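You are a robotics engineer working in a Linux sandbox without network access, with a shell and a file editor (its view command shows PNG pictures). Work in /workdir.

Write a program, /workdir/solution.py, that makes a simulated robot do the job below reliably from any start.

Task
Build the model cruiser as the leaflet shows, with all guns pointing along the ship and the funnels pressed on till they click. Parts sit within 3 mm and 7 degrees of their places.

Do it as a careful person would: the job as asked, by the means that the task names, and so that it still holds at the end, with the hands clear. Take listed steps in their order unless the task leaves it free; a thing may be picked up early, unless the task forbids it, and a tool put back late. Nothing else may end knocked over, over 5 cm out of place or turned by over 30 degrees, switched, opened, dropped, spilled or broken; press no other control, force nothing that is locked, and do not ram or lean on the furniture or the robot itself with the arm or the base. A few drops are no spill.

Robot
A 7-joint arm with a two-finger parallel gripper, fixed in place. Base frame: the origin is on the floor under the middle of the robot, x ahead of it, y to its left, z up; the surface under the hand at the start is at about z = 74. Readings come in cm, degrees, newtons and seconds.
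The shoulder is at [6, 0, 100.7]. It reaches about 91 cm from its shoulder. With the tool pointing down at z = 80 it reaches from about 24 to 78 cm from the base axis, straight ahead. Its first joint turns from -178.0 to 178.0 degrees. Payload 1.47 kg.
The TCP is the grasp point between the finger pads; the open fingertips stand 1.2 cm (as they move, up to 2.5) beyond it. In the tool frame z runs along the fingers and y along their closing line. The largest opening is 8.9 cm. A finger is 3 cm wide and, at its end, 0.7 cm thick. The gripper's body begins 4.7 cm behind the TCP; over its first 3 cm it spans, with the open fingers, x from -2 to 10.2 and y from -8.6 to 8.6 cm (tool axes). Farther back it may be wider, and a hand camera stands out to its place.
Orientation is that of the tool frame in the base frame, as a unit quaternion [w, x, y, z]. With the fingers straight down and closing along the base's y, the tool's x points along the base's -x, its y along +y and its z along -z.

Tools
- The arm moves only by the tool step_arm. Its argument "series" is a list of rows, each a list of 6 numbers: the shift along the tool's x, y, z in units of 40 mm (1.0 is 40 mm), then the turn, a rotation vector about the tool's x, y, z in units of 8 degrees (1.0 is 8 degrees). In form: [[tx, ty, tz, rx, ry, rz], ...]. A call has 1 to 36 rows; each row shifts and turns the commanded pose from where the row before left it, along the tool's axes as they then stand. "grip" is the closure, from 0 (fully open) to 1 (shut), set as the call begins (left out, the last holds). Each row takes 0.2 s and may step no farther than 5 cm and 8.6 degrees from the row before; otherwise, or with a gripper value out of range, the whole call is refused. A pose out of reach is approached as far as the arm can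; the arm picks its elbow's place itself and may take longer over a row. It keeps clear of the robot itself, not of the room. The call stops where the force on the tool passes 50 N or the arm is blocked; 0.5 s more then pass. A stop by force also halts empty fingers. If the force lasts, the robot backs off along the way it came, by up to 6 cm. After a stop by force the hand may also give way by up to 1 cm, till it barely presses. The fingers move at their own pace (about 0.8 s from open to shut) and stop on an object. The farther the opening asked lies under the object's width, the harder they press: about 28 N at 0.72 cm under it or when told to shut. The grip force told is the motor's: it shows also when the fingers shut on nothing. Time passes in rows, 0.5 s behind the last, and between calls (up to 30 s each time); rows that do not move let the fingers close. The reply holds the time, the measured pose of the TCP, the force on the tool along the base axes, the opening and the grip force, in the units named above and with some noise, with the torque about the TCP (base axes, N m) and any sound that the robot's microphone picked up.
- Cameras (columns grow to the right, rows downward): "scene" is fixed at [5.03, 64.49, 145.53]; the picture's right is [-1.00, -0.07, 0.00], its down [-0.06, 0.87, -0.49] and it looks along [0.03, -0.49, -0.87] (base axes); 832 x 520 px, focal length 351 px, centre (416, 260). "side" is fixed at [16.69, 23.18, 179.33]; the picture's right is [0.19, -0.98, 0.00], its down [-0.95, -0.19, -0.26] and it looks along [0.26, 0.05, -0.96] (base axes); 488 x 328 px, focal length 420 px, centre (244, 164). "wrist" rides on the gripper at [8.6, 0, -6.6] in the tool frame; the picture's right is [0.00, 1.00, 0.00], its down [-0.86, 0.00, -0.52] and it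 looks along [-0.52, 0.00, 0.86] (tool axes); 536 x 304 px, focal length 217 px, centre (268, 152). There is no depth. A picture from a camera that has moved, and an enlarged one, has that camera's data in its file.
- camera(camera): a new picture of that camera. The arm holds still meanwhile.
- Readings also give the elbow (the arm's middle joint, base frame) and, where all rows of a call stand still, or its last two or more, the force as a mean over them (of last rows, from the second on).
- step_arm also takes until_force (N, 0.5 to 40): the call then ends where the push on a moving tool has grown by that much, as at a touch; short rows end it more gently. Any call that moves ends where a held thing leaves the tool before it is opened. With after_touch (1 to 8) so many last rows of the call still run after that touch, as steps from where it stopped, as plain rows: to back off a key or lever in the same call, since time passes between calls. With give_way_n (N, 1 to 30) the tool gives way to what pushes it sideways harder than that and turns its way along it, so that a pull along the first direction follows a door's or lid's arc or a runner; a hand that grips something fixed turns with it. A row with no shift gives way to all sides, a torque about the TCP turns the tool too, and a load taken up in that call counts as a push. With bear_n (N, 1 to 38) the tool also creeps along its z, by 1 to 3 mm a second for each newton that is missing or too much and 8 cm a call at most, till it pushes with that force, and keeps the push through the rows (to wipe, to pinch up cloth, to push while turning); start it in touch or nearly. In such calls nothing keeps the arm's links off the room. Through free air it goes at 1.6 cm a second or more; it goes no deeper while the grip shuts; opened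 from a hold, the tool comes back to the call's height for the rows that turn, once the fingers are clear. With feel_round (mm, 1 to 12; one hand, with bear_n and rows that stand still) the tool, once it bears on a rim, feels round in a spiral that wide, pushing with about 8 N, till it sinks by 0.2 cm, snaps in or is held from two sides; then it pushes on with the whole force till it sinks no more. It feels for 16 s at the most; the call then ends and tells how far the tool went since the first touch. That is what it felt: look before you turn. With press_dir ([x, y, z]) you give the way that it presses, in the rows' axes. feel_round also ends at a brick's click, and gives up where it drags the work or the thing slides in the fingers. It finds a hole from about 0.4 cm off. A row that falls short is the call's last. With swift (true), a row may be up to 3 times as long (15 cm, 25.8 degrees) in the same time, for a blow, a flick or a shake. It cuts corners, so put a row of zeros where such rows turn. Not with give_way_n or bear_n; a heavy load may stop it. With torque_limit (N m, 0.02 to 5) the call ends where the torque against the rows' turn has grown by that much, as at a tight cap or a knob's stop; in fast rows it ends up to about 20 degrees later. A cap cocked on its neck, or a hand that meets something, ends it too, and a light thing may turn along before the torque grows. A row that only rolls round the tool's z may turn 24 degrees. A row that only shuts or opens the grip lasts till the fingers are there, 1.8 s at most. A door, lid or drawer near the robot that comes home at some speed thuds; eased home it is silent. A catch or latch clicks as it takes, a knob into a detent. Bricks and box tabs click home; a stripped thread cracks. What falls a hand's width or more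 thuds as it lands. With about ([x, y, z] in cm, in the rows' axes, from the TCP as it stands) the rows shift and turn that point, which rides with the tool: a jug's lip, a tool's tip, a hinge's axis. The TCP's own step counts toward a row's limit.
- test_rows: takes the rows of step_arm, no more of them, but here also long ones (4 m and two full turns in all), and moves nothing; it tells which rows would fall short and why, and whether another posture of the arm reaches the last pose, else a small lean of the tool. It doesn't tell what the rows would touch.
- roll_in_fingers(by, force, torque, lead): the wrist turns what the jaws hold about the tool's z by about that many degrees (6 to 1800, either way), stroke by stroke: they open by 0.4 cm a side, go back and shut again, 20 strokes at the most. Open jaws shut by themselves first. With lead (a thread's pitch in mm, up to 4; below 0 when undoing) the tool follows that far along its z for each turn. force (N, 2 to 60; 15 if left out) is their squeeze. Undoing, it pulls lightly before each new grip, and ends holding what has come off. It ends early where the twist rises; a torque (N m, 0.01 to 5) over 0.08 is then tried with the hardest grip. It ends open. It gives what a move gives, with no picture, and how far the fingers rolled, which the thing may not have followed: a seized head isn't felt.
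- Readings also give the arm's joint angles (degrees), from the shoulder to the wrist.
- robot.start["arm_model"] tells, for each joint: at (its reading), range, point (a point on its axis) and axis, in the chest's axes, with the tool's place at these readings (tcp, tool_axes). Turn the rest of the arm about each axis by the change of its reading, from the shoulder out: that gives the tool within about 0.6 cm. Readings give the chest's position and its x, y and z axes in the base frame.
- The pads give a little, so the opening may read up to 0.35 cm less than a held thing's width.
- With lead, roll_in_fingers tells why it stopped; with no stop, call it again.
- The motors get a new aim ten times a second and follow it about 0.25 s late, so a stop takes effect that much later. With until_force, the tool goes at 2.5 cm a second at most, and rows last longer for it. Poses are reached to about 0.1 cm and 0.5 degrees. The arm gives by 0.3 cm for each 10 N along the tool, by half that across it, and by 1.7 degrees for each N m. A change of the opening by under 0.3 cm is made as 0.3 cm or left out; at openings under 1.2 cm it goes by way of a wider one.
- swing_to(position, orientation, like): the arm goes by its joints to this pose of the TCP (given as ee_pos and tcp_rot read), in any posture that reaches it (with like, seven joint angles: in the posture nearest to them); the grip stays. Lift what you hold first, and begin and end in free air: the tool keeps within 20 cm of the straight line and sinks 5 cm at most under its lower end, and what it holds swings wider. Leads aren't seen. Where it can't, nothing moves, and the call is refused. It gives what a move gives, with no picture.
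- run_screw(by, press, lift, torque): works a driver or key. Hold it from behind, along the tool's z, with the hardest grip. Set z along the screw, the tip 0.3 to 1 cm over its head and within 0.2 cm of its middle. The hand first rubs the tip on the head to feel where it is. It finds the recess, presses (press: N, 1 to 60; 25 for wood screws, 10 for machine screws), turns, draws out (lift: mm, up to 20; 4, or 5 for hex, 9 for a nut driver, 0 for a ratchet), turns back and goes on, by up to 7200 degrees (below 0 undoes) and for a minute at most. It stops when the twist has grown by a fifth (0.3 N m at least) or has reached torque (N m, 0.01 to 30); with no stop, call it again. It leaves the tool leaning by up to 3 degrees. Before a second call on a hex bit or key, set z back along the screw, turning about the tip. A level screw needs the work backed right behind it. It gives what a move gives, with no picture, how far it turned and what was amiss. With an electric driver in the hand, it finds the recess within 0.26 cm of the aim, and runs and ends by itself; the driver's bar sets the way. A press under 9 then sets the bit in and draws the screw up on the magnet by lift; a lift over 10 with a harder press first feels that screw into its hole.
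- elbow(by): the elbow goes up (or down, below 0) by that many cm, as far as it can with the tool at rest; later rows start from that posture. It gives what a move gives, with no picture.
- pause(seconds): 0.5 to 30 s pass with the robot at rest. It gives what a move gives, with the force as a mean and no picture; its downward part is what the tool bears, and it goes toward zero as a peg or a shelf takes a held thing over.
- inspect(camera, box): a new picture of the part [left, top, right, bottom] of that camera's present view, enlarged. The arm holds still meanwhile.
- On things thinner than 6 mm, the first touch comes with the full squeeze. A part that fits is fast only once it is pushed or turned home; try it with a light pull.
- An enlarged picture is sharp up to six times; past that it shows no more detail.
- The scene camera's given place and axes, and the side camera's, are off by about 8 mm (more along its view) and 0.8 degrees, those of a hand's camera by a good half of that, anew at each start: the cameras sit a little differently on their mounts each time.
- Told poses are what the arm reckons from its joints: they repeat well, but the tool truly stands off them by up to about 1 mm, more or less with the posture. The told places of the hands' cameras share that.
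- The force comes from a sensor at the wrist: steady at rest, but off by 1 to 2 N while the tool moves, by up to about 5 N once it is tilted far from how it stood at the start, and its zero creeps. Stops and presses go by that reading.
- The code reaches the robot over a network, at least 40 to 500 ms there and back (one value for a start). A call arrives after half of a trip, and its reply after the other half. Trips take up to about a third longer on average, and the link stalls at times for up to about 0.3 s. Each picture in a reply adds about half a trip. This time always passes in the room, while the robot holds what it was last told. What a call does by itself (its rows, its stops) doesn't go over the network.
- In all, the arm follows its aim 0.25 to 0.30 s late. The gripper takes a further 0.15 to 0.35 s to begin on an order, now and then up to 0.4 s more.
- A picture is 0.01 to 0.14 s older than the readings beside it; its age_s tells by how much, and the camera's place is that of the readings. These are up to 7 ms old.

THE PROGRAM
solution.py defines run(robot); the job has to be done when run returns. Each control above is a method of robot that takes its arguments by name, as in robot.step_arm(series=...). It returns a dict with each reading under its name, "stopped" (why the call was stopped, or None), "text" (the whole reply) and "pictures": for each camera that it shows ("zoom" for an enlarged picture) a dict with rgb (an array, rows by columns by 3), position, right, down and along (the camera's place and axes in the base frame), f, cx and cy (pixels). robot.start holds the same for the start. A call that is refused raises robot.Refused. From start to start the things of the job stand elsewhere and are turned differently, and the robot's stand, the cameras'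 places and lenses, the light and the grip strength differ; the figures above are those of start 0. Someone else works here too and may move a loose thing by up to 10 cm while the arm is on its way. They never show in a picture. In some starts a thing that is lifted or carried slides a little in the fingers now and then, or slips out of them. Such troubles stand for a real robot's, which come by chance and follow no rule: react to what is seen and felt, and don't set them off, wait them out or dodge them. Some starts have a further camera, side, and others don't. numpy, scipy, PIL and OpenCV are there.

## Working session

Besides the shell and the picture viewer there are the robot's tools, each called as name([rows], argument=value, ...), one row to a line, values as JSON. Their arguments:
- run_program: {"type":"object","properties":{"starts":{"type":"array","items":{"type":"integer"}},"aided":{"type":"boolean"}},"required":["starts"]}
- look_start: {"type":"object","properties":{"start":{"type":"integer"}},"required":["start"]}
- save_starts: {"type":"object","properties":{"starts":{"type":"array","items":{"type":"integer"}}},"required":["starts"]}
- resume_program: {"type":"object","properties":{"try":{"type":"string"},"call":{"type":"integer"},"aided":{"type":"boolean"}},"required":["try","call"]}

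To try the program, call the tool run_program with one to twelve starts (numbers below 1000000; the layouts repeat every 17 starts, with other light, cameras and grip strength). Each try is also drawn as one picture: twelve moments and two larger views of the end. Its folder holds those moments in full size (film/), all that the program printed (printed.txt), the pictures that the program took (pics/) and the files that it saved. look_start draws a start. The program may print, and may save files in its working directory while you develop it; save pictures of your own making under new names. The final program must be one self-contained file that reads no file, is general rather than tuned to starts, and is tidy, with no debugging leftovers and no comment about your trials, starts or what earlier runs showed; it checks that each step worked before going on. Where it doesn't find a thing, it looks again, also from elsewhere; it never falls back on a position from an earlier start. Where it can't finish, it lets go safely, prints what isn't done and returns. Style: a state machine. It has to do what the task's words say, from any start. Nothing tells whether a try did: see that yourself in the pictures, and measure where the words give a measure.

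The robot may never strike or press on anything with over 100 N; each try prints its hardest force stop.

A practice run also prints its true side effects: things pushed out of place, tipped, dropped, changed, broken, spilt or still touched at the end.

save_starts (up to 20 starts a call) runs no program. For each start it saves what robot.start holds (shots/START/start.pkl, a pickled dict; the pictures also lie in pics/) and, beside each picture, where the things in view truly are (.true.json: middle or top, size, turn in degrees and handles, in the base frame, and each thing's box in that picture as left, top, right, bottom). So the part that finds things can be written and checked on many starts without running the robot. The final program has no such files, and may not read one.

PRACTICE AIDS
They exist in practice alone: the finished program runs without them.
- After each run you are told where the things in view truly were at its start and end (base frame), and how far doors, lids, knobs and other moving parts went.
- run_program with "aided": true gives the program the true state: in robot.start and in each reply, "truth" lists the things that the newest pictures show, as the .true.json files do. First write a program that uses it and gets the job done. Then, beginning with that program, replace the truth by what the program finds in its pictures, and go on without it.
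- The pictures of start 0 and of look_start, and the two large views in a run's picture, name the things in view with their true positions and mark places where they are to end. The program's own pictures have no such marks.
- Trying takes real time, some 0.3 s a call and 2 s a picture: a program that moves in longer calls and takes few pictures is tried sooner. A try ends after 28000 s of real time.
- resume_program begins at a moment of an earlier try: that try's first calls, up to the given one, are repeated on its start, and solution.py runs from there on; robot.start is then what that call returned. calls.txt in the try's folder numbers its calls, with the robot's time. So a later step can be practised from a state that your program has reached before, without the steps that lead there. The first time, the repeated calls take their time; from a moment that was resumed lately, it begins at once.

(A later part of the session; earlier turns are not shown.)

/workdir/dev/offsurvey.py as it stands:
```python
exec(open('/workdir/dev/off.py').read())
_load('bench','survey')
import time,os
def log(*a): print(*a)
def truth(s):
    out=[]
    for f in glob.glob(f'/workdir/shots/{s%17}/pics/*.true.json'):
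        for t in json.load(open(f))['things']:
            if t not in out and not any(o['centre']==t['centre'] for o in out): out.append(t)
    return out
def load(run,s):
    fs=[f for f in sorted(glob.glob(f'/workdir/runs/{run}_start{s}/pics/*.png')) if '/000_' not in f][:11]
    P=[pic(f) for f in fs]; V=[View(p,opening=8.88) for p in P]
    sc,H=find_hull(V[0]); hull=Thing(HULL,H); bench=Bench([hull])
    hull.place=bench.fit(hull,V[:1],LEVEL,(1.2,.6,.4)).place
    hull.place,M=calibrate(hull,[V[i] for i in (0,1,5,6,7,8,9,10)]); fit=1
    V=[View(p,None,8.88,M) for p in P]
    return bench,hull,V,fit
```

```bash
cd /workdir; cat dev/kin.py dev/vis.py dev/arm.py
```

```text
# ---------------------------------------------------------------- the arm's build

SHOULDER = np.array([6.0, 0.0, 100.7])
UPPER_ARM, FOREARM = math.hypot(5.25, 29.3), math.hypot(7.75, 34.25)
FOREARM_KINK = math.atan2(7.75, 34.25)
FULL_STRETCH = 64.4
WRIST_OFFSET, HAND_LENGTH = 7.6, 24.68
LINK_RADIUS = 6.0
WIDEST = 8.88
PAD_HALF, PAD_LENGTH = 1.5, 3.9
CAMERA = pose((8.6, 0, -6.6), np.array([[0, -0.8559, -0.5173], [1, 0, 0], [0, -0.5173, 0.8559]]))


def fingertip(opening):
    """How far the fingertips stand beyond the TCP."""
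    return math.sqrt(5.5 ** 2 - (opening / 2 - 0.89) ** 2) - 3.0


@functools.lru_cache(None)
def hand_shape(tenths, whole):
    inner, tip = tenths / 20, fingertip(tenths / 10)
    solids = [box((-2.6, -5.4, -4.5), (2.6, 5.4, -8)), box((-5.8, -5.5, -7.5), (4, 5.5, -16)),
              box((7.4, -1.8, -6.0), (10.9, 1.8, -10.2)), box((3.5, -1.8, -9), (10, 1.8, -13)),
              lathe([(4.3, -26), (4.3, -16)], n=8, seen=False)] if whole else []
    for side in (-1, 1):
        def slab(half, near, far):
            return rectangle(half, (far - near) / 2) + (0, side * (far + near) / 2)

        link = 0.75 * inner + 5.6
        solids += [prism(slab(PAD_HALF, inner, inner + 0.7), tip - PAD_LENGTH, tip, seen=False),
                   prism(slab(0.85, inner + 0.5, inner + 1.25), tip - 4.0, tip - 0.55, seen=False),
                   Solid([(slab(1.5, inner, link), -5.6), (slab(1.5, inner, link), -4.0),
                          (slab(1.5, inner, inner + 2.0), tip - 3.9)], seen=False)]
    return Shape(solids)


def hand(opening, whole=True):
    """The gripper with its camera, or the fingers alone, in the tool's frame."""
    return hand_shape(int(round(10 * min(max(opening, 0), WIDEST))), whole)


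class Posture:
    """The arm with its elbow up, for a stack of tool poses; strain is infinite where it cannot do it."""

    def __init__(self, poses):
        poses = np.asarray(poses).reshape(-1, 4, 4)
        along = poses[:, :3, 2]
        self.flange = poses[:, :3, 3] - HAND_LENGTH * along
        forearm = unit((self.flange - SHOULDER) * (1, 1, 0))
        for _ in range(8):
            offset = unit(forearm - (forearm * along).sum(1, keepdims=True) * along)
            self.wrist = self.flange - WRIST_OFFSET * offset
            reach = self.wrist - SHOULDER
            out = unit(reach * (1, 1, 0))
            self.stretch = np.linalg.norm(reach, axis=1)
            rise = np.arcsin(reach[:, 2] / self.stretch)
            upper, fore = (np.arccos(((a * a - b * b + self.stretch ** 2) / (2 * a * self.stretch)).clip(-1, 1))
                           for a, b in ((UPPER_ARM, FOREARM), (FOREARM, UPPER_ARM)))
            slope = rise - fore - FOREARM_KINK
            forearm = unit(forearm + out * np.cos(slope)[:, None] + UP * np.sin(slope)[:, None])
        self.elbow = SHOULDER + UPPER_ARM * (out * np.cos(rise + upper)[:, None] + UP * np.sin(rise + upper)[:, None])
        hinge, pitch = np.cross(UP, out), unit(np.cross(forearm, along))
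        shoulder = math.pi / 2 - rise - upper - math.atan2(5.25, 29.3)
        self.joints = np.stack([
            np.arctan2(out[:, 1], out[:, 0]), shoulder, 0 * rise, math.pi / 2 - slope - shoulder,
            np.arctan2((np.cross(hinge, pitch) * forearm).sum(1), (hinge * pitch).sum(1)),
            np.arccos((forearm * along).sum(1).clip(-1, 1)),
            np.arctan2(-(poses[:, :3, 0] * pitch).sum(1), -(poses[:, :3, 1] * pitch).sum(1))], 1) / DEG
        fold, roll, bend, twist = np.abs(self.joints[:, 3:]).T
        self.lean = np.arccos((-along[:, 2]).clip(-1, 1)) / DEG
        limits = [(self.stretch, 61.5, FULL_STRETCH), (fold, 155, 172), (roll, 55, 95), (-bend, -40, -18), (twist, 135, 166)]
        self.strain = sum(np.where(value > most, np.inf, 1.5 * ((value - easy) / (most - easy)).clip(0) ** 2)
                          for value, easy, most in limits)


def hand_pose(position, psi, lean=0.0):
    """The tool pointing down, its camera looking toward the heading psi, tipped camera-up by lean."""
    return pose(position, turn(UP, psi) @ np.diag([-1.0, 1, -1]) @ turn((0, 1, 0), lean))


def polar(T):
    """A tool pose as bearing, radius, height, lean (two numbers) and twist, all about the shoulder."""
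    out = T[:3, 3] - SHOULDER
    bearing = heading(out)
    R = turn(UP, -bearing) @ T[:3, :3]
    lean = unit(np.cross(-UP, R[:, 2])) * angle(-UP, R[:, 2])
    level = Rotation.from_rotvec(-lean * DEG).as_matrix() @ R
    return np.array([bearing, math.hypot(*out[:2]), T[2, 3], lean[0], lean[1], heading(level[:, 0])])


def from_polar(values):
    bearing, radius, height, lean_x, lean_y, twist = values
    about = turn(UP, bearing)
    lean = Rotation.from_rotvec(np.array([lean_x, lean_y, 0]) * DEG).as_matrix()
    return pose(SHOULDER * (1, 1, 0) + about @ (radius, 0, height), about @ lean @ turn(UP, twist) @ np.diag([1.0, -1, -1]))


# ---------------------------------------------------------------- seeing

class View:
    """A picture with its camera's pose as told and as corrected; for the hand's camera also the hand's state."""

    def __init__(self, picture, tool=None, opening=None, mount=np.eye(4)):
        u, _, v = np.linalg.svd(np.c_[picture['right'], picture['down'], picture['along']])
        self.told = pose(picture['position'], u @ v) if tool is None else tool @ CAMERA
        self.tool, self.opening = tool, opening
        self.raw = np.asarray(picture['rgb'])  #DEV
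        self.f = float(picture['f'])
        self.centre = np.array([picture['cx'], picture['cy']], float) - 0.5
        self.image = cv2.GaussianBlur(np.asarray(picture['rgb'], np.float32), (0, 0), 0.7)
        self.size = np.array(self.image.shape[1::-1])
        self.remount(mount)

    def remount(self, mount):
        self.camera = self.told @ mount
        self.fingers = [] if self.opening is None else [(hand(self.opening, False), inv(CAMERA @ mount))]
        self.past_hand = self.unhidden(())

    def pixels(self, points):
        """Where points of the camera's frame show."""
        return self.centre + self.f * points[..., :2] / np.maximum(points[..., 2:], 0.5)

    def holds(self, pixels, margin=2.0):
        return ((pixels >= margin) & (pixels <= self.size - 1 - margin)).all(-1)

    def shows(self, points, margin=2.0):
        points = apply(inv(self.camera), points)
        return self.holds(self.pixels(points), margin) & (points[..., 2] > 2)

    def colours(self, pixels):
        pixels = np.asarray(pixels, np.float32)
        grid = pixels.reshape(len(pixels), -1, 2)
        found = cv2.remap(self.image, grid, None, cv2.INTER_LINEAR, borderMode=cv2.BORDER_REPLICATE)
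        return found.reshape(pixels.shape[:-1] + (3,))

    def edges_across(self, pixels, normals, reach, keep=3):
        """The offsets and the strengths (0 to 1) of the clearest edges along each normal."""
        steps = np.arange(-reach - 2, reach + 3)
        sideways = normals[:, ::-1] * (1, -1)
        grid = (pixels[:, None, None] + steps[:, None, None] * normals[:, None, None]
                + np.array([-2.0, 0.0, 2.0])[:, None] * sideways[:, None, None])
        profile = self.colours(grid).mean(2)
        slope = np.linalg.norm(profile[:, 2:] - profile[:, :-2], axis=2)
        left, middle, right = slope[:, :-2], slope[:, 1:-1], slope[:, 2:]
        contrast = middle / (5.0 + 0.07 * profile[:, 2:-2].mean(2))
        contrast[(middle < left) | (middle <= right)] = 0
        places = steps[2:-2] + (0.5 * (left - right) / np.minimum(left - 2 * middle + right, -1e-6)).clip(-1, 1)
        best = np.argsort(-contrast, axis=1)[:, :keep]
        contrast = np.take_along_axis(contrast, best, 1)
        return np.take_along_axis(places, best, 1), contrast ** 3 / (1 + contrast ** 3)

    def sighting(self, shape, place, others=()):
        back = inv(self.camera)
        return Sighting(self, shape, back @ place, self.fingers + [(t.shape, back @ t.place) for t in others])

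    def fill(self, canvas, corners, value):
        if corners[:, 2].min() > 0.5:
            cv2.fillConvexPoly(canvas, cv2.convexHull(self.pixels(corners).round().astype(np.int32)), value)

    def unhidden(self, things):
        """A mask of the pixels that neither the hand nor these things take up."""
        mask = np.ones(self.image.shape[:2], np.uint8)
        for shape, place in self.fingers + [(t.shape, inv(self.camera) @ t.place) for t in things]:
            for solid in shape.solids:
                self.fill(mask, apply(place, solid.corners), 0)
        return mask

    def paints(self, thing):
        """For each paint of a thing that is in sight: its colour and the number of its pixels."""
        names = [None] + list({solid.paint for solid in thing.shape.solids} - {None})
        canvas, place = np.zeros(self.image.shape[:2], np.uint8), inv(self.camera) @ thing.place
        for solid in sorted(thing.shape.solids, key=lambda s: apply(thing.place, s.corners)[:, 2].max()):
            self.fill(canvas, apply(place, solid.corners), names.index(solid.paint))
        canvas *= self.past_hand
        return {name: (np.median(self.image[canvas == k], axis=0) + 4, int((canvas == k).sum()))
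                for k, name in enumerate(names) if k and (canvas == k).sum() > 8}


class Sighting:
    """A shape in a view, with its pose in the camera's frame.

    blockers are the shapes, with such poses, that may hide it; swell is by how much blur makes it look fatter.
    """

    def __init__(self, view, shape, place, blockers=(), swell=0.0):
        self.view, self.shape, self.place, self.blockers, self.swell = view, shape, place, blockers, swell

    def points(self, index):
        return apply(self.place, self.shape.points[index] + self.swell * self.shape.outward[index])

    def in_sight(self, index):
        points = apply(self.place, self.shape.points[index])
        keep = self.view.holds(self.view.pixels(points), 3) & (points[:, 2] > 2)
        for shape, place in self.blockers:
            back = inv(place)
            if keep.any():
                keep[keep] = ~shape.hides(back[:3, 3], apply(back, points[keep]))
        return index[keep]

    def pixels(self, index):
        return self.view.pixels(self.points(index))

    def samples(self):
        """The edge points in sight: indices, pixels, normals, lengths (px) and pixels per cm."""
        index = self.in_sight(self.shape.visible(inv(self.place)[:3, 3]))
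        points = self.points(index)
        pixels = self.view.pixels(points)
        run = (self.view.pixels(points + 0.01 * self.shape.tangents[index] @ self.place[:3, :3].T) - pixels) / 0.01
        lengths = np.linalg.norm(run, axis=1) * self.shape.lengths[index]
        return index, pixels, unit(run)[:, ::-1] * (1, -1), lengths, self.view.f / points[:, 2]


class Fit:
    """Values that bring the edges of shapes onto those in the pictures.

    model(values) gives the sightings; spread is how far each value is expected to lie from 0;
    reaches are the distances (cm) within which edges are looked for, round by round.
    Of the length (cm) of the edges that are in sight, the share match is found in the pictures.
    """

    def __init__(self, model, spread, reaches):
        self.spread, self.values = np.asarray(spread, float), np.zeros(len(spread))
        self.match = self.length = 0.0
        for reach in reaches:
            self.improve(model, reach)

    def improve(self, model, reach):
        sightings = model(self.values)
        moved = [model(self.values + 1e-3 * e) for e in np.eye(len(self.values))]
        rows = []
        for k, sighting in enumerate(sightings):
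            index, pixels, normals, lengths, scale = sighting.samples()
            if len(index):
                slopes = np.stack([((m[k].pixels(index) - pixels) * normals).sum(1) / 1e-3 for m in moved], 1)
                span = int(np.clip(reach * np.median(scale), 3, 60))
                offsets, strengths = sighting.view.edges_across(pixels, normals, span, 3 if span < 12 else 5)
                pad = ((0, 0), (0, 5 - offsets.shape[1]))
                rows.append((slopes, np.pad(offsets, pad), np.pad(strengths, pad), lengths, scale,
                             np.full(len(index), span)))
        if not rows:
            self.match = self.length = 0.0
            return
        slopes, offsets, strengths, lengths, scale, span = map(np.concatenate, zip(*rows))
        noise = np.hypot(0.6, 0.012 * scale)
        step = np.zeros(len(self.values))
        for share in (0.6, 0.6, 0.5, 0.4, 0.3, 0.3, 0.2, 0.2):
            width = np.maximum(share * span, noise)
            left = offsets - (slopes @ step)[:, None]
            odds = strengths * np.exp(-0.5 * (left / width[:, None]) ** 2)
            odds /= odds.sum(1, keepdims=True) + 0.25
            weight = lengths / (15.0 * noise * width)
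            normal = (slopes * (weight * odds.sum(1))[:, None]).T @ slopes + np.diag(self.spread ** -2)
            pull = slopes.T @ (weight * (odds * offsets).sum(1)) - self.values / self.spread ** 2
            step = np.linalg.solve(normal, pull)
        self.values = self.values + step
        left = offsets - (slopes @ step)[:, None]
        found = (strengths * np.exp(-0.5 * (left / (1.6 * noise[:, None])) ** 2)).max(1)
        self.length = float((lengths / scale).sum())
        self.match = float((found * lengths / scale).sum() / self.length)


def surest_fit(model, spread, reaches):
    """The better of two fits: one that looks far for its edges, and one that trusts where it starts."""
    far, near = Fit(model, spread, reaches), Fit(model, spread, reaches[len(reaches) // 2:] + reaches[-1:])
    return far if far.match > near.match else near


class Finder:
    """Looks for shapes in a view by the directions of their edges, on level planes over a region."""

    LAYER = 0.4

    def __init__(self, view, frame, low, high, scale, known=()):
        self.view, self.frame, self.low, self.scale = view, frame, np.array(low, float), scale
        self.size = [fft.next_fast_len(int(n)) for n in (np.array(high) - low)[::-1] * scale]
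        self.grid = self.low + np.moveaxis(np.indices(self.size)[::-1], 0, -1) / scale
        self.mask = cv2.erode(view.unhidden(known), np.ones((5, 5), np.uint8), borderValue=0)
        self.fields = {}

    def field(self, layer):
        """The spectrum of the edges' doubled angles on one plane."""
        if layer not in self.fields:
            plane = np.dstack([self.grid, np.full(self.size, layer * self.LAYER)])
            points = apply(inv(self.view.camera) @ self.frame, plane)
            pixels = self.view.pixels(points).astype(np.float32)
            usable = (cv2.remap(self.mask, pixels, None, cv2.INTER_NEAREST) > 0) & (points[..., 2] > 2)
            depth = np.median(points[usable][:, 2]) if usable.any() else 1e3
            picture = cv2.GaussianBlur(self.view.image, (0, 0), max(0.3, 0.4 * self.view.f / depth / self.scale))
            level = np.sqrt(cv2.remap(picture, pixels, None, cv2.INTER_LINEAR, borderMode=cv2.BORDER_REPLICATE))
            down, across = np.gradient(level, axis=(0, 1))
            real, imaginary, energy = (cv2.GaussianBlur(a.sum(2), (0, 0), 0.7) for a in
                                       (across ** 2 - down ** 2, 2 * across * down, across ** 2 + down ** 2))
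            field = (real + 1j * imaginary) / (energy + 0.25) * usable
            self.fields[layer] = fft.fft2(field.astype(np.complex64))
        return self.fields[layer]

    def best(self, shape, rest, yaws, count, within=np.inf):
        """The best (score, pose) for a shape that has the pose rest, turned by one of the yaws."""
        index = shape.visible(apply(inv(rest), (0, 0, 1e4)))
        points, run = apply(rest, shape.points[index]), shape.tangents[index] @ rest[:3, :3].T
        weights = -(run[:, 0] + 1j * run[:, 1]) ** 2 * shape.lengths[index]
        weights /= np.abs(weights).sum()
        layers = np.round(points[:, 2] / self.LAYER).astype(int)
        used = [k for k in set(layers) if np.abs(weights[layers == k]).sum() > 0.06]
        layers = np.array(used)[np.abs(layers[:, None] - used).argmin(1)]
        top, top_yaw = np.zeros(self.size, np.float32), np.zeros(self.size)
        for yaw in yaws:
            spin = np.exp(1j * yaw * DEG)
            spots = (points[:, 0] + 1j * points[:, 1]) * spin * self.scale
            cells = np.round([spots.imag, spots.real]).astype(int) % np.array(self.size)[:, None]
            spectrum = 0
            for layer in used:
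                template = np.zeros(self.size, np.complex64)
                np.add.at(template, tuple(cells[:, layers == layer]), weights[layers == layer] * spin ** 2)
                spectrum = spectrum + self.field(layer) * fft.fft2(template).conj()
            score = fft.ifft2(spectrum).real
            top_yaw[score > top] = yaw
            top = np.maximum(top, score)
        top[np.linalg.norm(self.grid, axis=2) > within] = 0
        peaks = np.argwhere((top == ndimage.maximum_filter(top, int(1.5 * self.scale) | 1)) & (top > 0.08))
        peaks = sorted(map(tuple, peaks), key=lambda cell: -top[cell])[:count]
        return [(float(top[cell]), self.frame @ flat(*self.grid[cell], 0, top_yaw[cell]) @ rest) for cell in peaks]


# ---------------------------------------------------------------- moving

class Arm:
    """The robot's controls in terms of tool poses, with its latest readings."""

    def __init__(self, robot):
        self.robot, self.mount = robot, np.eye(4)
        self.take(robot.start)

    def take(self, reply):
        w, x, y, z = reply['tcp_rot']
        self.pose = pose(reply['ee_pos'], Rotation.from_quat([x, y, z, w]).as_matrix())
        self.opening, self.squeeze = reply['gripper_width'], reply['gripper_force']
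        self.force, self.joints = np.array(reply['wrist_force']), np.array(reply['joint angles'])
        self.stopped, self.heard, self.at_rest = reply.get('stopped'), str(reply.get('heard', '')), False
        self.text = reply.get('text', '')  #DEV
        log('   .', self.pose[:3, 3], 'w', self.opening, self.squeeze, 'F', self.force, 'j', self.joints.round(), self.stopped or '', sound(self.text))  #DEV
        return not self.stopped

    def follow(self, poses, **options):
        """Goes through the poses, one a row; False if the call was stopped."""
        for first in range(0, len(poses), 36):
            part = [self.pose] + list(poses[first:first + 36])
            rows = np.array([six_of(inv(a) @ b) for a, b in zip(part, part[1:])]) / (4, 4, 4, 8, 8, 8)
            for half, most in ((rows[:, :3], 1.24), (rows[:, 3:], 1.07)):
                half /= np.maximum(np.linalg.norm(half, axis=1, keepdims=True) / most, 1)
            if not self.take(self.robot.step_arm(series=rows.tolist(), **options)):
                return False
        return True

    def straight(self, *goals, step=2.0, **options):
        poses, at = [], self.pose
        for goal in goals:
            move = six_of(inv(at) @ goal)
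            n = 1 + int(max(np.linalg.norm(move[:3]) / step, np.linalg.norm(move[3:]) / 5))
            poses += [at @ nudge(move * (k + 1) / n) for k in range(n)]
            at = goal
        return self.follow(poses, **options)

    def shift(self, by, step=2.0, **options):
        """A plain shift in whole millimetres of the base's axes, which is as fine as the arm steps."""
        return self.straight(shifted(self.pose, np.round(by, 1)), step=step, **options)

    @staticmethod
    def closure(opening):
        return float(np.clip(1 - opening / WIDEST, 0, 1))

    def set_fingers(self, opening):
        self.take(self.robot.step_arm(series=[[0.0] * 6] * 2, grip=self.closure(opening)))

    def feel(self, push, width):
        """Bears down with push newtons and feels round, width mm wide, for the way in."""
        self.take(self.robot.step_arm(series=[[0.0] * 6] * 3, bear_n=push, feel_round=width,
                                      press_dir=(-self.pose[2, :3]).tolist()))

    def polar(self):
        values = polar(self.pose)
        values[5] = wrap(values[5] + self.joints[6]) - self.joints[6]
        return values

    def straighten(self):
        """Brings the elbow back up where it has drifted aside; the hand has to be in free air."""
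        posture = Posture(self.pose)
        if abs(self.joints[2]) > 15 and np.isfinite(posture.strain[0]):
            x, y, z, w = Rotation.from_matrix(self.pose[:3, :3]).as_quat()
            try:
                self.take(self.robot.swing_to(position=self.pose[:3, 3].tolist(), orientation=[w, x, y, z],
                                              like=posture.joints[0].tolist()))
            except self.robot.Refused:
                pass

    def wait(self, seconds):
        self.take(self.robot.pause(seconds=seconds))
        self.at_rest = True

    def look(self, point=None, width=None):
        """A wrist picture: the whole view, or about width cm of it round a point."""
        if not self.at_rest:
            self.wait(0.5)
        if point is None:
            picture = self.robot.camera(camera='wrist')['pictures']['wrist']
        else:
            whole = self.robot.start['pictures']['wrist']
            size = np.array(whole['rgb'].shape[1::-1], float)
            x, y, z = apply(inv(self.pose @ CAMERA @ self.mount), point)
            half = size / 2 * np.clip(width * whole['f'] / max(z, 1) / size[0], 1 / 6, 1)
            middle = np.clip((whole['cx'], whole['cy']) + whole['f'] * np.array([x, y]) / max(z, 1), half, size - half)
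            box = [*(middle - half).tolist(), *(middle + half).tolist()]
            picture = self.robot.inspect(camera='wrist', box=box)['pictures']['zoom']
        return View(picture, self.pose, self.opening, self.mount)


def joined(a, b):
    """Tool poses a row apart between two polar poses, drawn in where they would lie out of reach."""
    d = b - a
    length = np.linalg.norm([d[0] * DEG * max(a[1], b[1]), d[1], d[2]])
    turning = abs(d[0] + d[5]) + math.hypot(d[3], d[4]) + abs(d[0]) * DEG * math.hypot(*b[3:5])
    if length < 0.02 and turning < 0.1:
        return []
    n = 1 + int(max(length / 3.2, turning / 7.5))
    shares = np.unique(np.r_[0.4, 1:n, n - 0.4, n]) / n
    return [from_polar(values) for values in drawn_in(a + d * shares[:, None])]


def drawn_in(values):
    values = np.array(values, float).reshape(-1, 6)
    for _ in range(3):
        values[:, 1] -= 1.1 * (Posture([from_polar(v) for v in values]).stretch - FULL_STRETCH).clip(0)
    return values
```

```bash
cd /workdir; cat dev/bench.py dev/plan.py
```

```text
# ---------------------------------------------------------------- the bench

SWELL = 0.015  # how much fatter or thinner than they are things may look


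def play(sideways, up, tilt, twist):
    """How far a thing may be off its supposed pose, in cm and degrees, as the spread of a fit."""
    return sideways, sideways, up, tilt, tilt, twist


class Thing:
    """Something on the table; a part that has been put in its place knows its seat."""

    def __init__(self, kind, place):
        self.kind, self.shape, self.place, self.seat = kind, kind.shape, place, None

    @property
    def middle(self):
        return apply(self.place, self.shape.middle)


def obstacle(place, *solids):
    return Thing(Kind('obstacle', Shape(solids)), place)


class Bench:
    """The things as they were last seen, and the room that they leave for the arm."""

    def __init__(self, things=(), white=None):
        self.things, self.white = list(things), white

    def without(self, *things):
        return Bench((t for t in self.things if t not in things), self.white)

    def plus(self, *things):
        return Bench(self.things + list(things), self.white)

    def of_kind(self, kind):
        return [t for t in self.things if t.kind is kind]

    @property
    def hull(self):
        return self.of_kind(HULL)[0]

    def gap(self, shape, place, within):
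        """The distance of a placed shape from the nearest thing, as far as it is under within."""
        local = apply(inv(place), np.reshape([t.middle for t in self.things], (-1, 3)))
        apart = np.linalg.norm(local - local.clip(shape.low, shape.high), axis=1) - [t.shape.radius for t in self.things]
        for k in np.argsort(apart):
            if within <= 0 or apart[k] > within:
                break
            within = gap_between(shape, place, self.things[k].shape, self.things[k].place, within)
        return within

    def overlaps(self, thing):
        """Whether another loose part or a part of the ship already takes up this thing's room."""
        core = apply(thing.place, (thing.shape.cloud + thing.shape.middle) / 2)
        return any(t.shape.gap(apply(inv(t.place), core), 0.1) < -0.05 for t in self.things
                   if t.kind.grips or t.kind is HOLDER and thing.kind is not MAST)

    def clearance(self, tool, opening, load=None, within=1.5):
        """The least gap round the hand and its load (a shape and its pose in the hand)."""
        for shape, place in [(hand(opening), tool)] + ([(load[0], tool @ load[1])] if load else []):
            within = self.gap(shape, place, min(within, apply(place, shape.corners)[:, 2].min() - TABLE))
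        return within

    def arm_clear(self, tools):
        """Whether the wrist and the forearm keep off the table and all things, for each tool pose."""
        arm = Posture(tools)
        shares = np.linspace(0, 0.8, 7)[:, None, None]
        balls = np.concatenate([[arm.flange], arm.wrist + shares * (arm.elbow - arm.wrist)])
        lowest = balls[..., 2].min(0) - LINK_RADIUS
        clear = lowest > TABLE + 2
        for thing in self.things:
            if thing.middle[2] + thing.shape.radius > lowest.min():
                local = apply(inv(thing.place), balls.reshape(-1, 3))
                gaps = np.min([solid.gap(local) for solid in thing.shape.solids], 0)
                clear &= gaps.reshape(len(balls), -1).min(0) > LINK_RADIUS
        return clear

    def route(self, start, goal, opening, load=None):
        """Tool poses from one polar pose to another: up, across as low as is safe, and down."""
        def clear(poses, margin):
            return not poses or (self.arm_clear(poses).all() and
                                 all(self.clearance(T, opening, load, margin) >= margin for T in poses))

        ends = [self.clearance(from_polar(end), opening, load) for end in (start, goal)]
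        short = np.abs(goal - start) @ (1, 1, 0, 0.2, 0.2, 0.2) < 5
        for lift in (0, 1.5, 3, 5, 7.5, 10, 13, 17, 22, 28):
            for inward in (0, 8) if lift > 3 else (0,):
                high = np.array([start, goal]) - (0, inward, 0, 0, 0, 0)
                high[:, 2] = max(start[2], goal[2]) + lift
                high = drawn_in(high)
                legs = joined(start, high[0]), joined(*high), joined(high[1], goal)
                margins = min(0.8 * ends[0] - 0.05, 0.6), min(0.8 * min(ends), 1.5) if short else 1.5, min(0.8 * ends[1], 0.6)
                if all(clear(legs[k], margins[k]) for k in (1, 2, 0)):
                    return legs[0] + legs[1] + legs[2]
        return None

    def in_view(self, thing, tool, opening):
        """The share of a thing's edges that the hand's camera would have in sight from a tool pose."""
        camera = tool @ CAMERA
        points = thing.shape.points[thing.shape.visible(apply(inv(thing.place), camera[:3, 3]))]
        points = apply(thing.place, points[::1 + len(points) // 60])
        seen = apply(inv(camera), points)
        shown = (np.abs(seen[:, :2]) < seen[:, 2:] * (1.15, 0.66)).all(1)
        for shape, place in [(hand(opening, False), tool)] + [(t.shape, t.place) for t in self.things if t is not thing]:
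            shown &= ~shape.hides(apply(inv(place), camera[:3, 3]), apply(inv(place), points))
        return shown.mean()

    def viewpoint(self, point, distance, twist, lean, opening=WIDEST, thing=None):
        """A free tool pose whose camera looks at the point, as near to this twist and lean as may be."""
        poses, costs = [], []
        for a, b in itertools.product(range(-165, 166, 15), (-15, 0, 10, 20, 30)):
            T = hand_pose((0, 0, 0), heading(point - SHOULDER) + 180 + a, b)
            camera = T @ CAMERA
            poses.append(shifted(T, point - distance * unit(camera[:3, 2] - 0.15 * camera[:3, 1]) - camera[:3, 3]))
            costs.append(abs(a - twist) / 30 + abs(b - lean) / 10)
        costs = costs + Posture(poses).strain + np.where(self.arm_clear(poses), 0, np.inf)
        for k in np.argsort(costs)[:np.isfinite(costs).sum()]:
            if self.clearance(poses[k], opening) >= 1.5 and (not thing or self.in_view(thing, poses[k], opening) > 0.7):
                return poses[k]
        return None

    def likeness(self, thing, views):
        """How well, from 0 to 1, the colours where a thing would show agree with its paints."""
        agreements, weights = [1.0], [1e-6]
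        for view in views if self.white is not None else ():
            for paint, (colour, count) in view.paints(thing).items():
                red, green, blue = np.log(colour / self.white)
                least, most, redness, blueness = PAINTS[paint]
                light = (red + green + blue) / 3
                off = np.array([light - np.clip(light, least, most), red - green - redness, blue - green - blueness])
                agreements.append(math.exp(-0.5 * np.sum((off / (0.2, 0.18, 0.25)) ** 2)))
                weights.append(math.sqrt(count))
        return float(np.average(agreements, weights=weights))

    def fit(self, thing, views, spread, reaches, fitter=surest_fit, frame=None):
        """Fits a thing to the views. The fit has its place, and a score that counts its colours too."""
        fit = self.fit_together([thing], views, pose(thing.middle) if frame is None else frame, spread, reaches, fitter)
        fit.place = fit.change @ thing.place
        fit.score = fit.match * (0.4 + 0.6 * self.likeness(Thing(thing.kind, fit.place), views))
        return fit

    def fit_together(self, things, views, frame, spread, reaches, fitter=surest_fit):
        """Fits things to the views as one body that shifts and turns in a frame. The fit has the change of its pose."""
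        sightings = [view.sighting(t.shape, t.place, self.without(t).things) for view in views for t in things]

        def model(values):
            change = frame @ nudge(values[:6]) @ inv(frame)
            changes = {view: inv(view.camera) @ change @ view.camera for view in views}
            return [Sighting(s.view, s.shape, changes[s.view] @ s.place, s.blockers, values[6]) for s in sightings]

        fit = fitter(model, spread + (SWELL,), reaches)
        fit.change = frame @ nudge(fit.values[:6]) @ inv(frame)
        fit.shift, fit.turn = np.linalg.norm(fit.values[:3]), np.linalg.norm(fit.values[3:6])
        return fit


# ---------------------------------------------------------------- choosing a grasp

# How a thing gets to a goal: the grip's width, the opening to come with, and the thing's pose in the hand.
Plan = collections.namedtuple('Plan', 'cost thing width opening pick in_hand goal')

BACK = 5.0  # the hand comes and goes this far along its fingers
HOVER = 1.6  # above what a part goes onto
LET_GO = 0.8  # how much wider than the part the fingers open
STEEPEST = 63.0
PAD_SPOTS = np.stack(np.meshgrid(np.arange(-2.4, 2.5, 0.2), np.arange(-0.5, 3.0, 0.05)), -1).reshape(-1, 2)


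def lift_of(kind):
    return max(3.5, kind.lead + 0.8)


def backed(tool, by=BACK):
    return tool @ pose((0, 0, -by))


def eased(bench, tools, pivots, rise, most):
    """For each tool pose, its cost and a small sideways roll about its pivot that helps the arm to reach it."""
    def costs_of(poses):
        low, high = Posture(poses), Posture(poses + rise * np.outer(np.r_[UP, 0], (0, 0, 0, 1)))
        costs = np.maximum(low.strain, high.strain) + (low.lean / 32) ** 2 + low.lean / 60
        return np.where(low.lean < STEEPEST, costs, np.inf), high.stretch

    rolls = np.tile(np.eye(4), (len(tools), 1, 1))
    costs, stretch = costs_of(tools)
    far = np.flatnonzero((stretch > FULL_STRETCH - 0.5) & (stretch < FULL_STRETCH + 0.5 * most))
    for share in (-1, -0.5, 0.5, 1) if len(far) else ():
        roll = np.tile(np.eye(4), (len(far), 1, 1))
        roll[:, :3, :3] = Rotation.from_rotvec(unit(np.cross(UP, tools[far, :3, 1])) * share * most * DEG).as_matrix()
        roll[:, :3, 3] = pivots[far] - np.einsum('nij,nj->ni', roll[:, :3, :3], pivots[far])
        trial = costs_of(roll @ tools[far])[0] + 1 + 3 * abs(share)
        better = trial < costs[far]
        costs[far[better]], rolls[far[better]] = trial[better], roll[better]
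    able = np.isfinite(costs)
    if able.any():
        costs[able] += np.where(bench.arm_clear((rolls @ tools)[able]), 0, np.inf)
    return costs, rolls


def pad_placings(grip, grasp, ends):
    """(cost, grasp) for a few ways to lay the pads on a part; ends are its poses, each with the level under it."""
    tip, length, rotation = fingertip(grip.width), grip.span[1] - grip.span[0], grasp[:3, :3]
    middles = np.c_[PAD_SPOTS[:, 0], 0 * PAD_SPOTS[:, 0], tip - PAD_SPOTS[:, 1]]
    line = middles[:, None] + np.linspace(-0.48, 0.48, 25)[:, None] * length * rotation[2]
    touching = (np.abs(line[..., 0]) < PAD_HALF - 0.12) & (line[..., 2] < tip - 0.06) & (line[..., 2] > tip - 3.4)
    contact = touching.mean(1) * length
    off_middle = np.abs((line[..., 0] * touching).sum(1)) / touching.sum(1).clip(1)
    costs = np.where(contact < 0.35, np.inf, 5 * (1 - contact / min(0.85 * length, 2.0)).clip(0) ** 2)
    costs += 0.4 * off_middle ** 2 + 0.15 * PAD_SPOTS[:, 1]
    corners = np.array([(x, y * (grip.width / 2 + 1.3), tip) for x in (-PAD_HALF, PAD_HALF) for y in (-1, 1)])
    for place, level in ends:
        upward = place[2, :3] @ rotation
        floor = (place @ grasp)[2, 3] - level + (corners @ upward).min() - middles @ upward
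        costs += np.where(floor < 0.1, np.inf, 25 * (0.34 - floor).clip(0) ** 2)
    bands = np.digitize(PAD_SPOTS[:, 0], (-1.1, -0.7, -0.3, 0.3, 0.7, 1.1))
    best = sorted((np.argmin(np.where(bands == band, costs, np.inf)) for band in range(7)), key=costs.__getitem__)
    return [(costs[k], grasp @ pose(-middles[k])) for k in best if np.isfinite(costs[k])]


def tightness(bench, part, tool, width, opening, rise):
    """The cost of the room round a hand that comes to a part or leaves it, and that holds it up by rise."""
    whole, load = bench.plus(part), (part.shape, inv(tool) @ part.place)
    if (any(whole.clearance(backed(tool, by), opening, None, 0.08) < 0.08 for by in (0, 1.5, 3, BACK))
            or any(bench.clearance(shifted(tool, up * UP), width, None, 0.08) < 0.08 for up in (0, rise / 2))
            or bench.clearance(shifted(tool, rise * UP), width, load, 0.2) < 0.2):
        return np.inf
    return 3 * (1 - bench.clearance(shifted(tool, 0.5 * UP), opening, None, 0.75) / 0.75) ** 2


def lowest(shape, place):
    return apply(place, shape.corners)[:, 2].min()


def plan_move(bench, thing, goals, most=np.inf):
    """The cheapest plan, if one costs less than most, that takes a thing to one of the goals (cost, pose)."""
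    kind, bench, grasps = thing.kind, bench.without(thing), []
    for grip, flip in itertools.product(kind.grips, (-90, 90)):
        level = flat(*grip.middle, np.mean(grip.span), grip.heading + flip) @ np.diag([-1.0, 1, -1, 1])
        if abs((thing.place @ level)[2, 1]) < 0.45:
            pitched = [level @ nudge((0, 0, 0, 0, pitch, 0)) for pitch in np.arange(-180, 180, 7.5)]
            grasps += [(grip, grasp) for grasp in pitched if (thing.place @ grasp)[2, 2] < -math.cos(STEEPEST * DEG)]
    if not grasps or not goals:
        return None
    rough = np.array([backed(grasp, 2.0) for _, grasp in grasps])
    anchors = apply(thing.place, [grasp[:3, 3] for _, grasp in grasps])
    pick_costs, pick_rolls = eased(bench, thing.place @ rough, anchors, lift_of(kind), 10.0)
    pairs = np.array(list(itertools.product(np.flatnonzero(np.isfinite(pick_costs)), range(len(goals))))).reshape(-1, 2)
    if not len(pairs):
        return None
    places = np.array([place for _, place in goals])[pairs[:, 1]]
    costs, rolls = eased(bench, places @ rough[pairs[:, 0]], places[:, :3, 3], kind.lead + HOVER, 5.0)
    costs += [pick_costs[g] + grasps[g][0].cost + goals[k][0] for g, k in pairs]

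    known, best = {}, None

    def room(place, tool, width, opening, rise):
        key = (np.round(tool, 2) + 0.0).tobytes(), opening
        if key not in known:
            known[key] = tightness(bench, Thing(kind, place), tool, width, opening, rise)
        return known[key]

    for n in np.argsort(costs):
        if costs[n] >= most or len(known) > 4000:
            break
        (grip, grasp), start, goal = grasps[pairs[n, 0]], pick_rolls[pairs[n, 0]] @ thing.place, rolls[n] @ places[n]
        ends = (start, lowest(kind.shape, thing.place)), (goal, lowest(kind.shape, places[n]))
        for cost, laid in pad_placings(grip, grasp, ends):
            cost += costs[n]
            if cost < most:
                cost += room(goal, goal @ laid, grip.width, grip.width + LET_GO, kind.lead + HOVER)
            for spare in (1.7, 0.9) if cost < most else ():
                opening = min(grip.width + spare, WIDEST)
                total = cost + 0.4 * (1.7 - spare) + room(thing.place, start @ laid, grip.width, opening, lift_of(kind))
                if total < most and gap_between(hand(grip.width + 0.35), laid, kind.shape, np.eye(4), 0.05) >= 0.05:
                    most, best = total - 0.05, Plan(total, thing, grip.width, opening, start @ laid, inv(laid), goal)
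    return best


def plan_release(bench, kind, in_hand, width, goals):
    """The best of the goals (cost, pose) for a part that is in the hand already, or None."""
    places = np.array([place for _, place in goals]).reshape(-1, 4, 4)
    costs, rolls = eased(bench, places @ inv(in_hand), places[:, :3, 3], kind.lead + HOVER, 5.0)
    costs += [cost for cost, _ in goals]
    best, most = None, np.inf
    for n in np.argsort(costs)[:200]:
        if costs[n] < most:
            there = Thing(kind, rolls[n] @ places[n])
            cost = costs[n] + tightness(bench, there, there.place @ inv(in_hand), width, width + LET_GO, kind.lead + HOVER)
            if cost < most:
                best, most = there.place, cost - 0.05
    return best


def seat_goals(kind, place):
    return [(0.0, place @ flat(0, 0, 0, 360 * k / kind.folds)) for k in range(kind.folds)]


def free_spots(bench, thing, spots):
    """A few places on the mat with room for the thing and the hand, the handiest first."""
    others = [t for t in bench.things if t is not thing and t.kind.name != 'obstacle']
    gaps = np.array([np.min([solid.gap(apply(inv(t.place), spots + 0.5 * UP)) for solid in t.shape.solids], 0)
                     - (6 if t.kind in (HULL, HOLDER, MAST) else 0) for t in others]).min(0) - thing.shape.radius
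    reach = np.linalg.norm((spots - SHOULDER)[:, :2], axis=1)
    costs = np.abs(reach - 50) / 8 + np.linalg.norm(spots - thing.middle, axis=1) / 50 + (4 - gaps).clip(0)
    chosen = []
    for spot in spots[np.argsort(costs)]:
        if len(chosen) < 5 and all(np.linalg.norm(spot - other) > 5 for other in chosen):
            chosen.append(spot)
    return chosen


def plan_detour(bench, thing, spots, onward):
    """A plan that sets a thing down on the mat so that onward(thing there) finds a plan for it."""
    best, kind = None, thing.kind
    for spot, rest in itertools.product(free_spots(bench, thing, spots), rests(kind)):
        if rest[2, 2] > 0.99 or kind is FUNNEL and rest[2, 2] > -0.5 or kind is MAST:
            goals = []
            for yaw in range(0, 360, 360 if kind.folds > 2 and rest[2, 2] > 0.99 else 30):
                there = Thing(kind, flat(*spot, yaw) @ rest)
                plan = onward(there) if bench.without(thing).gap(kind.shape, there.place, 0.8) >= 0.8 else None
                if plan:
                    goals += [(plan.cost, place) for _, place in seat_goals(kind, there.place)]
            best = plan_move(bench, thing, goals, best.cost if best else np.inf) or best
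        if best and best.cost < 16:
            break
    return best
```

```bash
cd /workdir; cat dev/survey.py; cat dev/replay.py dev/lg dev/ks dev/rs dev/b dev/build.sh
```

```text
# ---------------------------------------------------------------- finding things

WORK_AREA = np.array([(-42.0, -38.0), (46.0, 20.0)])  # about the hull, in its axes
DECK_AREA = np.array([(-25.0, -5.0), (25.0, 5.0)])
CLEARLY = 0.42  # the least score of a fit that counts as the thing being there

ON_TABLE = play(0.3, 0.06, 0.3, 5.0)
IN_HOLDER = play(0.2, 0.05, 2.0, 0.1)
ANYHOW = play(0.4, 0.3, 8.0, 8.0)
LEVEL = play(1.0, 0.01, 0.01, 2.0)
FINE = (0.5, 0.3, 0.18, 0.1, 0.06)  # the reaches of a fit in a near view


def on_table(hull):
    return flat(*hull.place[:2, 3], TABLE, heading(hull.place[:, 0]))


def find_hull(view):
    """(score, pose) of what looks most like the hull, anywhere before the robot."""
    finder = Finder(view, np.eye(4), (-30, -105), (120, 105), 2.0)
    return max(finder.best(HULL.shape, pose((0, 0, TABLE + DECK)), range(0, 360, 3), 1), default=(0.0, None),
               key=lambda found: found[0])


def calibrate(hull, views):
    """The hull's pose and the camera's true seat on the hand, from views of the hull from all round; or None."""
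    def misfit(values, scatter):
        place, mount = hull.place @ flat(*values[:4]), nudge(values[4:])
        errors = [(Sighting(view, hull.shape, inv(view.told @ mount) @ place).pixels(index) - pixels).ravel()
                  / math.sqrt(len(index)) for view, index, pixels in singly]
        return np.concatenate(errors + [scatter * values / (1, 1, 0.1, 1, 0.4, 0.4, 0.5, 0.4, 0.4, 0.4)])

    singly = []
    for view in views:
        finder = Finder(view, on_table(hull), (-32, -10), (32, 10), 4.0)
        hits = finder.best(HULL.shape, pose((0, 0, DECK)), (-1.5, 0, 1.5), 1, 3.0)
        fit = Bench().fit(Thing(HULL, hits[0][1] if hits else hull.place), [view], play(0.5, 0.7, 0.7, 1), FINE)
        if fit.match > 0.6:
            singly.append((view, *view.sighting(hull.shape, fit.place).samples()[:2]))
    solution = optimize.least_squares(misfit, np.zeros(10), args=[0.25])
    solution = optimize.least_squares(misfit, solution.x, args=[math.sqrt(2 * solution.cost / max(len(singly), 1))])
    log('calibrate', len(singly), solution.cost, solution.x)  #DEV
    if len(singly) < len(views) - 2 or solution.cost > 5 * len(singly):
        return None
    return hull.place @ flat(*solution.x[:4]), nudge(solution.x[4:])


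def straight_rim(mask, places):
    """The ends of the longest straight piece among the first marked cells of a mask's columns."""
    mask = ndimage.binary_opening(mask, np.ones((2, 4)))
    columns = np.flatnonzero(mask.sum(0) > 3)
    points = places[mask.argmax(0)[columns], columns]
    best = points[:0]
    for a, b in itertools.combinations(points[::3], 2):
        if np.linalg.norm(b - a) > 6:
            close = points[np.abs((points - a) @ (unit(b - a)[::-1] * (1, -1))) < 0.5]
            best = close if len(close) > len(best) else best
    if len(best) < 20:
        return None
    middle = best.mean(0)
    along = np.linalg.svd(best - middle)[2][0]
    return middle + np.outer((best[[0, -1]] - middle) @ along, along)


def find_surroundings(view, hull):
    """Obstacles for the leaflet behind the hull and the other kit beside it, and the green mat's free places."""
    def colour_on_hull(points):
        return np.median(view.colours(view.pixels(apply(inv(view.camera) @ hull.place, points))), axis=0) + 1

    frame, obstacles = on_table(hull), []
    places = np.stack(np.meshgrid(np.arange(-50, 70, 0.5), np.arange(-42, 40, 0.5), 0.0), -1)[:, :, 0]
    pixels = view.pixels(apply(inv(view.camera) @ frame, places))
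    shown = cv2.remap(view.unhidden([hull]), pixels.astype(np.float32), None, cv2.INTER_NEAREST) > 0
    red, green, blue = np.moveaxis(view.colours(pixels) + 1, -1, 0)
    x, y, places = places[..., 0], places[..., 1], places[..., :2]
    white = colour_on_hull(np.concatenate([np.c_[circle(1.0) + (at, 0), np.full(24, 0.4)] for at in (-17.6, 17.6)]))
    wood = colour_on_hull(np.c_[circle(2.5) * (2, 1), np.zeros(24)])

    paper = (blue / red > (white[2] / white[0] + wood[2] / wood[0]) / 2) & (green > 0.55 * wood[1]) & (red > 0.8 * green)
    ends = straight_rim(shown & paper & (y > 7) & (np.abs(x) < 40), places)
    if ends is not None:
        half = np.linalg.norm(ends[1] - ends[0]) / 2 + 1.5
        layers = [(rectangle(half, 12 - front / 2) + (0, 12 + front / 2), z) for front, z in ((-0.7, 0), (13, 27))]
        obstacles.append(obstacle(frame @ flat(*ends.mean(0), 0, heading(ends[1] - ends[0])), Solid(layers, seen=False)))

    before = shown & (np.abs(x) < 22) & (np.abs(y + 15) < 8)
    blueness = blue / green / np.median((blue / green)[before])
    other_mat = shown & (blueness > 1.45) & (red < green) & (x > 20)
    ends = straight_rim(other_mat.T, places.transpose(1, 0, 2))
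    if ends is not None:
        edge = frame @ flat(*ends[1], 0, heading(ends[1] - ends[0]) - 90)
        obstacles.append(obstacle(edge, box((4, -38, 0), (12, 0, 2.8)), box((11, -42, 0), (35, 4, 14)),
                                  box((7, 4, 0), (35, 30, 28))))
    mat = ndimage.binary_closing(shown & (green > 1.1 * red) & (blueness < 1.25), iterations=6)
    return obstacles, apply(frame, np.c_[places.reshape(-1, 2), 0 * x.ravel()][
        (ndimage.binary_erosion(mat, iterations=6) & (x % 2 == 0) & (y % 2 == 0)).ravel()])


def rests(kind):
    """The poses in which a thing can lie on a level top with its middle over the origin; first as it is supplied."""
    turns = [np.eye(3), turn((0, 1, 0), 90), turn((1, 0, 0), 180), turn((1, 0, 0), 90), turn((1, 0, 0), -90)]
    if kind is FUNNEL:
        turns[:2] = turns[1::-1]
    found = []
    for rotation in turns[:{1: 5, 2: 4}.get(kind.folds, 3)]:
        corners = kind.shape.corners @ rotation.T
        size = np.ptp(corners, axis=0)
        if size[2] < 2.3 * size[:2].min():
            found.append(pose(-(rotation @ kind.shape.middle) * (1, 1, 0) - UP * corners[:, 2].min(), rotation))
    return found[:1] if kind is HOLDER else found


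def turns_for(kind, rest):
    """Yaws that are close enough for no edge of the thing to slip between them."""
    radius = np.linalg.norm(apply(rest, kind.shape.corners)[:, :2], axis=1).max()
    span = 360 / kind.folds if abs(rest[2, 2]) > 0.99 else 360
    return np.linspace(0, span, int(math.ceil(span * radius / 28)), endpoint=False)


def finders_for(views, frame, area, scale, known):
    """A finder for each view, over as much of the area (in that frame) as the view shows."""
    finders = []
    grid = np.stack(np.meshgrid(*np.linspace(*area, 60).T, 0.0), -1).reshape(-1, 3)
    for view in views:
        shown = grid[view.shows(apply(frame, grid)), :2]
        if len(shown) > 20:
            finders.append(Finder(view, frame, shown.min(0) - 2, shown.max(0) + 2, scale, known))
    return finders


def candidates(bench, finders, kind, poses, count, spread):
    """(score, thing) for the likeliest places of a kind of thing, each fitted to the views that show it."""
    hits, things, result = [], [], []
    for finder, rest in itertools.product(finders, poses):
        for score, place in finder.best(kind.shape, rest, turns_for(kind, rest), count + 3):
            hits.append((score * (0.3 + bench.likeness(Thing(kind, place), [finder.view])), Thing(kind, place)))
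    for _, thing in sorted(hits, key=lambda hit: -hit[0]):
        if len(things) < count and all(np.abs(thing.middle - t.middle).max() > 0.7
                                       or angle(thing.place[2, :3], t.place[2, :3]) > 20 for t in things):
            things.append(thing)
    views = list({id(f.view): f.view for f in finders}.values())
    for thing in things:
        showing = [view for view in views if view.shows(thing.middle, -40)]
        starts = [moved(thing.place, thing.middle, (0, 0, 0, 0, 0, half_turn)) for half_turn in (0, 180)]
        starts += [thing.place @ flat(0, 0, 0, swing) for swing in (-18, 18) if kind is SMALL_TURRET]
        fits = [bench.fit(Thing(kind, start), showing, spread, (0.4, 0.25, 0.15), Fit) for start in starts]
        fit = max(fits, key=lambda f: f.score)
        result.append((fit.score, Thing(kind, fit.place)))
    return result


def find_things(bench, views, wanted, tumbled=False):
    """Adds to the bench as many of the wanted kinds as show clearly; tumbled ones may lie anyhow, also on the deck."""
    def accept(found):
        for score, thing in sorted(found, key=lambda hit: -hit[0]):
            log('  cand', thing.kind.name, score, thing.middle, thing.place[2, :3])  #DEV
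            if score > CLEARLY and thing.kind in wanted and not bench.overlaps(thing):
                wanted.remove(thing.kind)
                bench.things.append(thing)
                log('   found')  #DEV

    wanted, frame = list(wanted), on_table(bench.hull)
    for large in (True, False, False):
        kinds = [kind for kind in KINDS if kind in wanted and (kind in (DECKHOUSE, HOLDER)) == large]
        finders = finders_for(views, frame, WORK_AREA, 8.0 if tumbled else 6.0, bench.things) if kinds else []
        if tumbled and kinds:
            finders += finders_for(views, shifted(frame, DECK * UP), DECK_AREA, 8.0,
                                   [t for t in bench.things if t is not bench.hull])
        accept([hit for kind in kinds for hit in candidates(
            bench, finders, kind, rests(kind)[:5 if tumbled else int(kind is not MAST)],
            wanted.count(kind) + (7 if tumbled else 3), ANYHOW if tumbled else ON_TABLE)])
        for holder, hole in itertools.product(bench.of_kind(HOLDER), MAST_HOLES) if large and MAST in wanted else ():
            fit = bench.fit(Thing(MAST, holder.place @ hole), views, IN_HOLDER, (0.8, 0.4, 0.2))
            accept([(fit.score, Thing(MAST, fit.place))])


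exec(open('/workdir/dev/offsurvey.py').read())
_load('arm','plan','job')
src=open('/workdir/dev/debug.py').read(); exec(src[src.index('def sound'):])
def keep(*a): pass
def dump(*a): pass
BYNAME={k.name:k for k in KINDS+(HULL,)}
def undump(run,n):
    f=glob.glob(f'/workdir/runs/{run}/d{n:03d}_*.pkl')[0]; d=pickle.load(open(f,'rb')); V=[]
    for tool,fl,centre,opening,png in d['views']:
        V.append(View(dict(rgb=cv2.imdecode(png,1),f=fl,cx=centre[0]+.5,cy=centre[1]+.5,right=(1,0,0),down=(0,1,0),along=(0,0,1),position=(0,0,0)),tool,opening,d['mount']))
    T=things_of(d)
    d['bench']=Bench(T,d['white']); d['V']=V; d['seat']=next((s for s in SEATS if s.name==d['seat']),None); d['name']=f.split('_')[-1][:-4]
    return d
def dumps(run):
    for f in sorted(glob.glob(f'/workdir/runs/{run}/d*.pkl')):
        yield int(f.split('/')[-1][1:4]), f.split('_')[-1][:-4]
#!/bin/bash
# lg run [pattern]: the log without moves
for d in /workdir/runs/$1*; do echo "=== $d"; grep -E "^ *[0-9]+\.[0-9] (${2:-[A-Z]})" $d/log.txt | grep -v "STATE" | cut -c8-${W:-170}; done
#!/usr/bin/env python3
# ks run cols n1 n2 ... : sheet of kept overlays
import sys,glob,cv2,numpy as np
run,cols=sys.argv[1],int(sys.argv[2]); ims=[]
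for n in sys.argv[3:]:
    a,_,b=n.partition('-')
    for k in range(int(a),int(b or a)+1):
        for f in glob.glob(f'/workdir/runs/{run}*/k{k:03d}_*.jpg'):
            im=cv2.imread(f); cv2.putText(im,f.split('/')[-1][1:-4],(4,16),0,.55,(0,0,255),2); ims.append(im)
while len(ims)%cols: ims.append(np.zeros_like(ims[0]))
cv2.imwrite('/workdir/v/m.png',np.vstack([np.hstack(ims[i:i+cols]) for i in range(0,len(ims),cols)]))
#!/usr/bin/env python3
# rs run call [extra modules]: build solution.py so that it resumes from that checkpoint
import sys,glob,os
f=glob.glob(f'/workdir/runs/{sys.argv[1]}/c{int(sys.argv[2]):04d}.pkl')[0]
os.system('/workdir/dev/build.sh bench.py survey.py plan.py job.py '+' '.join(sys.argv[3:]))
s=open('/workdir/solution.py').read().replace('RESUME = None','RESUME = %r'%open(f,'rb').read()); open('/workdir/solution.py','w').write(s)
#!/bin/bash
/workdir/dev/build.sh $1 bench.py survey.py plan.py job.py
#!/bin/bash
# usage: build.sh [final] modules...
cd /workdir/dev
if [ "$1" = final ]; then shift; cat head.py geom.py models.py kin.py vis.py arm.py "$@" | grep -v '#DEV' > ../solution.py
else cat head.py debug.py geom.py models.py kin.py vis.py arm.py $@ > ../solution.py; fi
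python3 -m py_compile ../solution.py && wc -l ../solution.py
```

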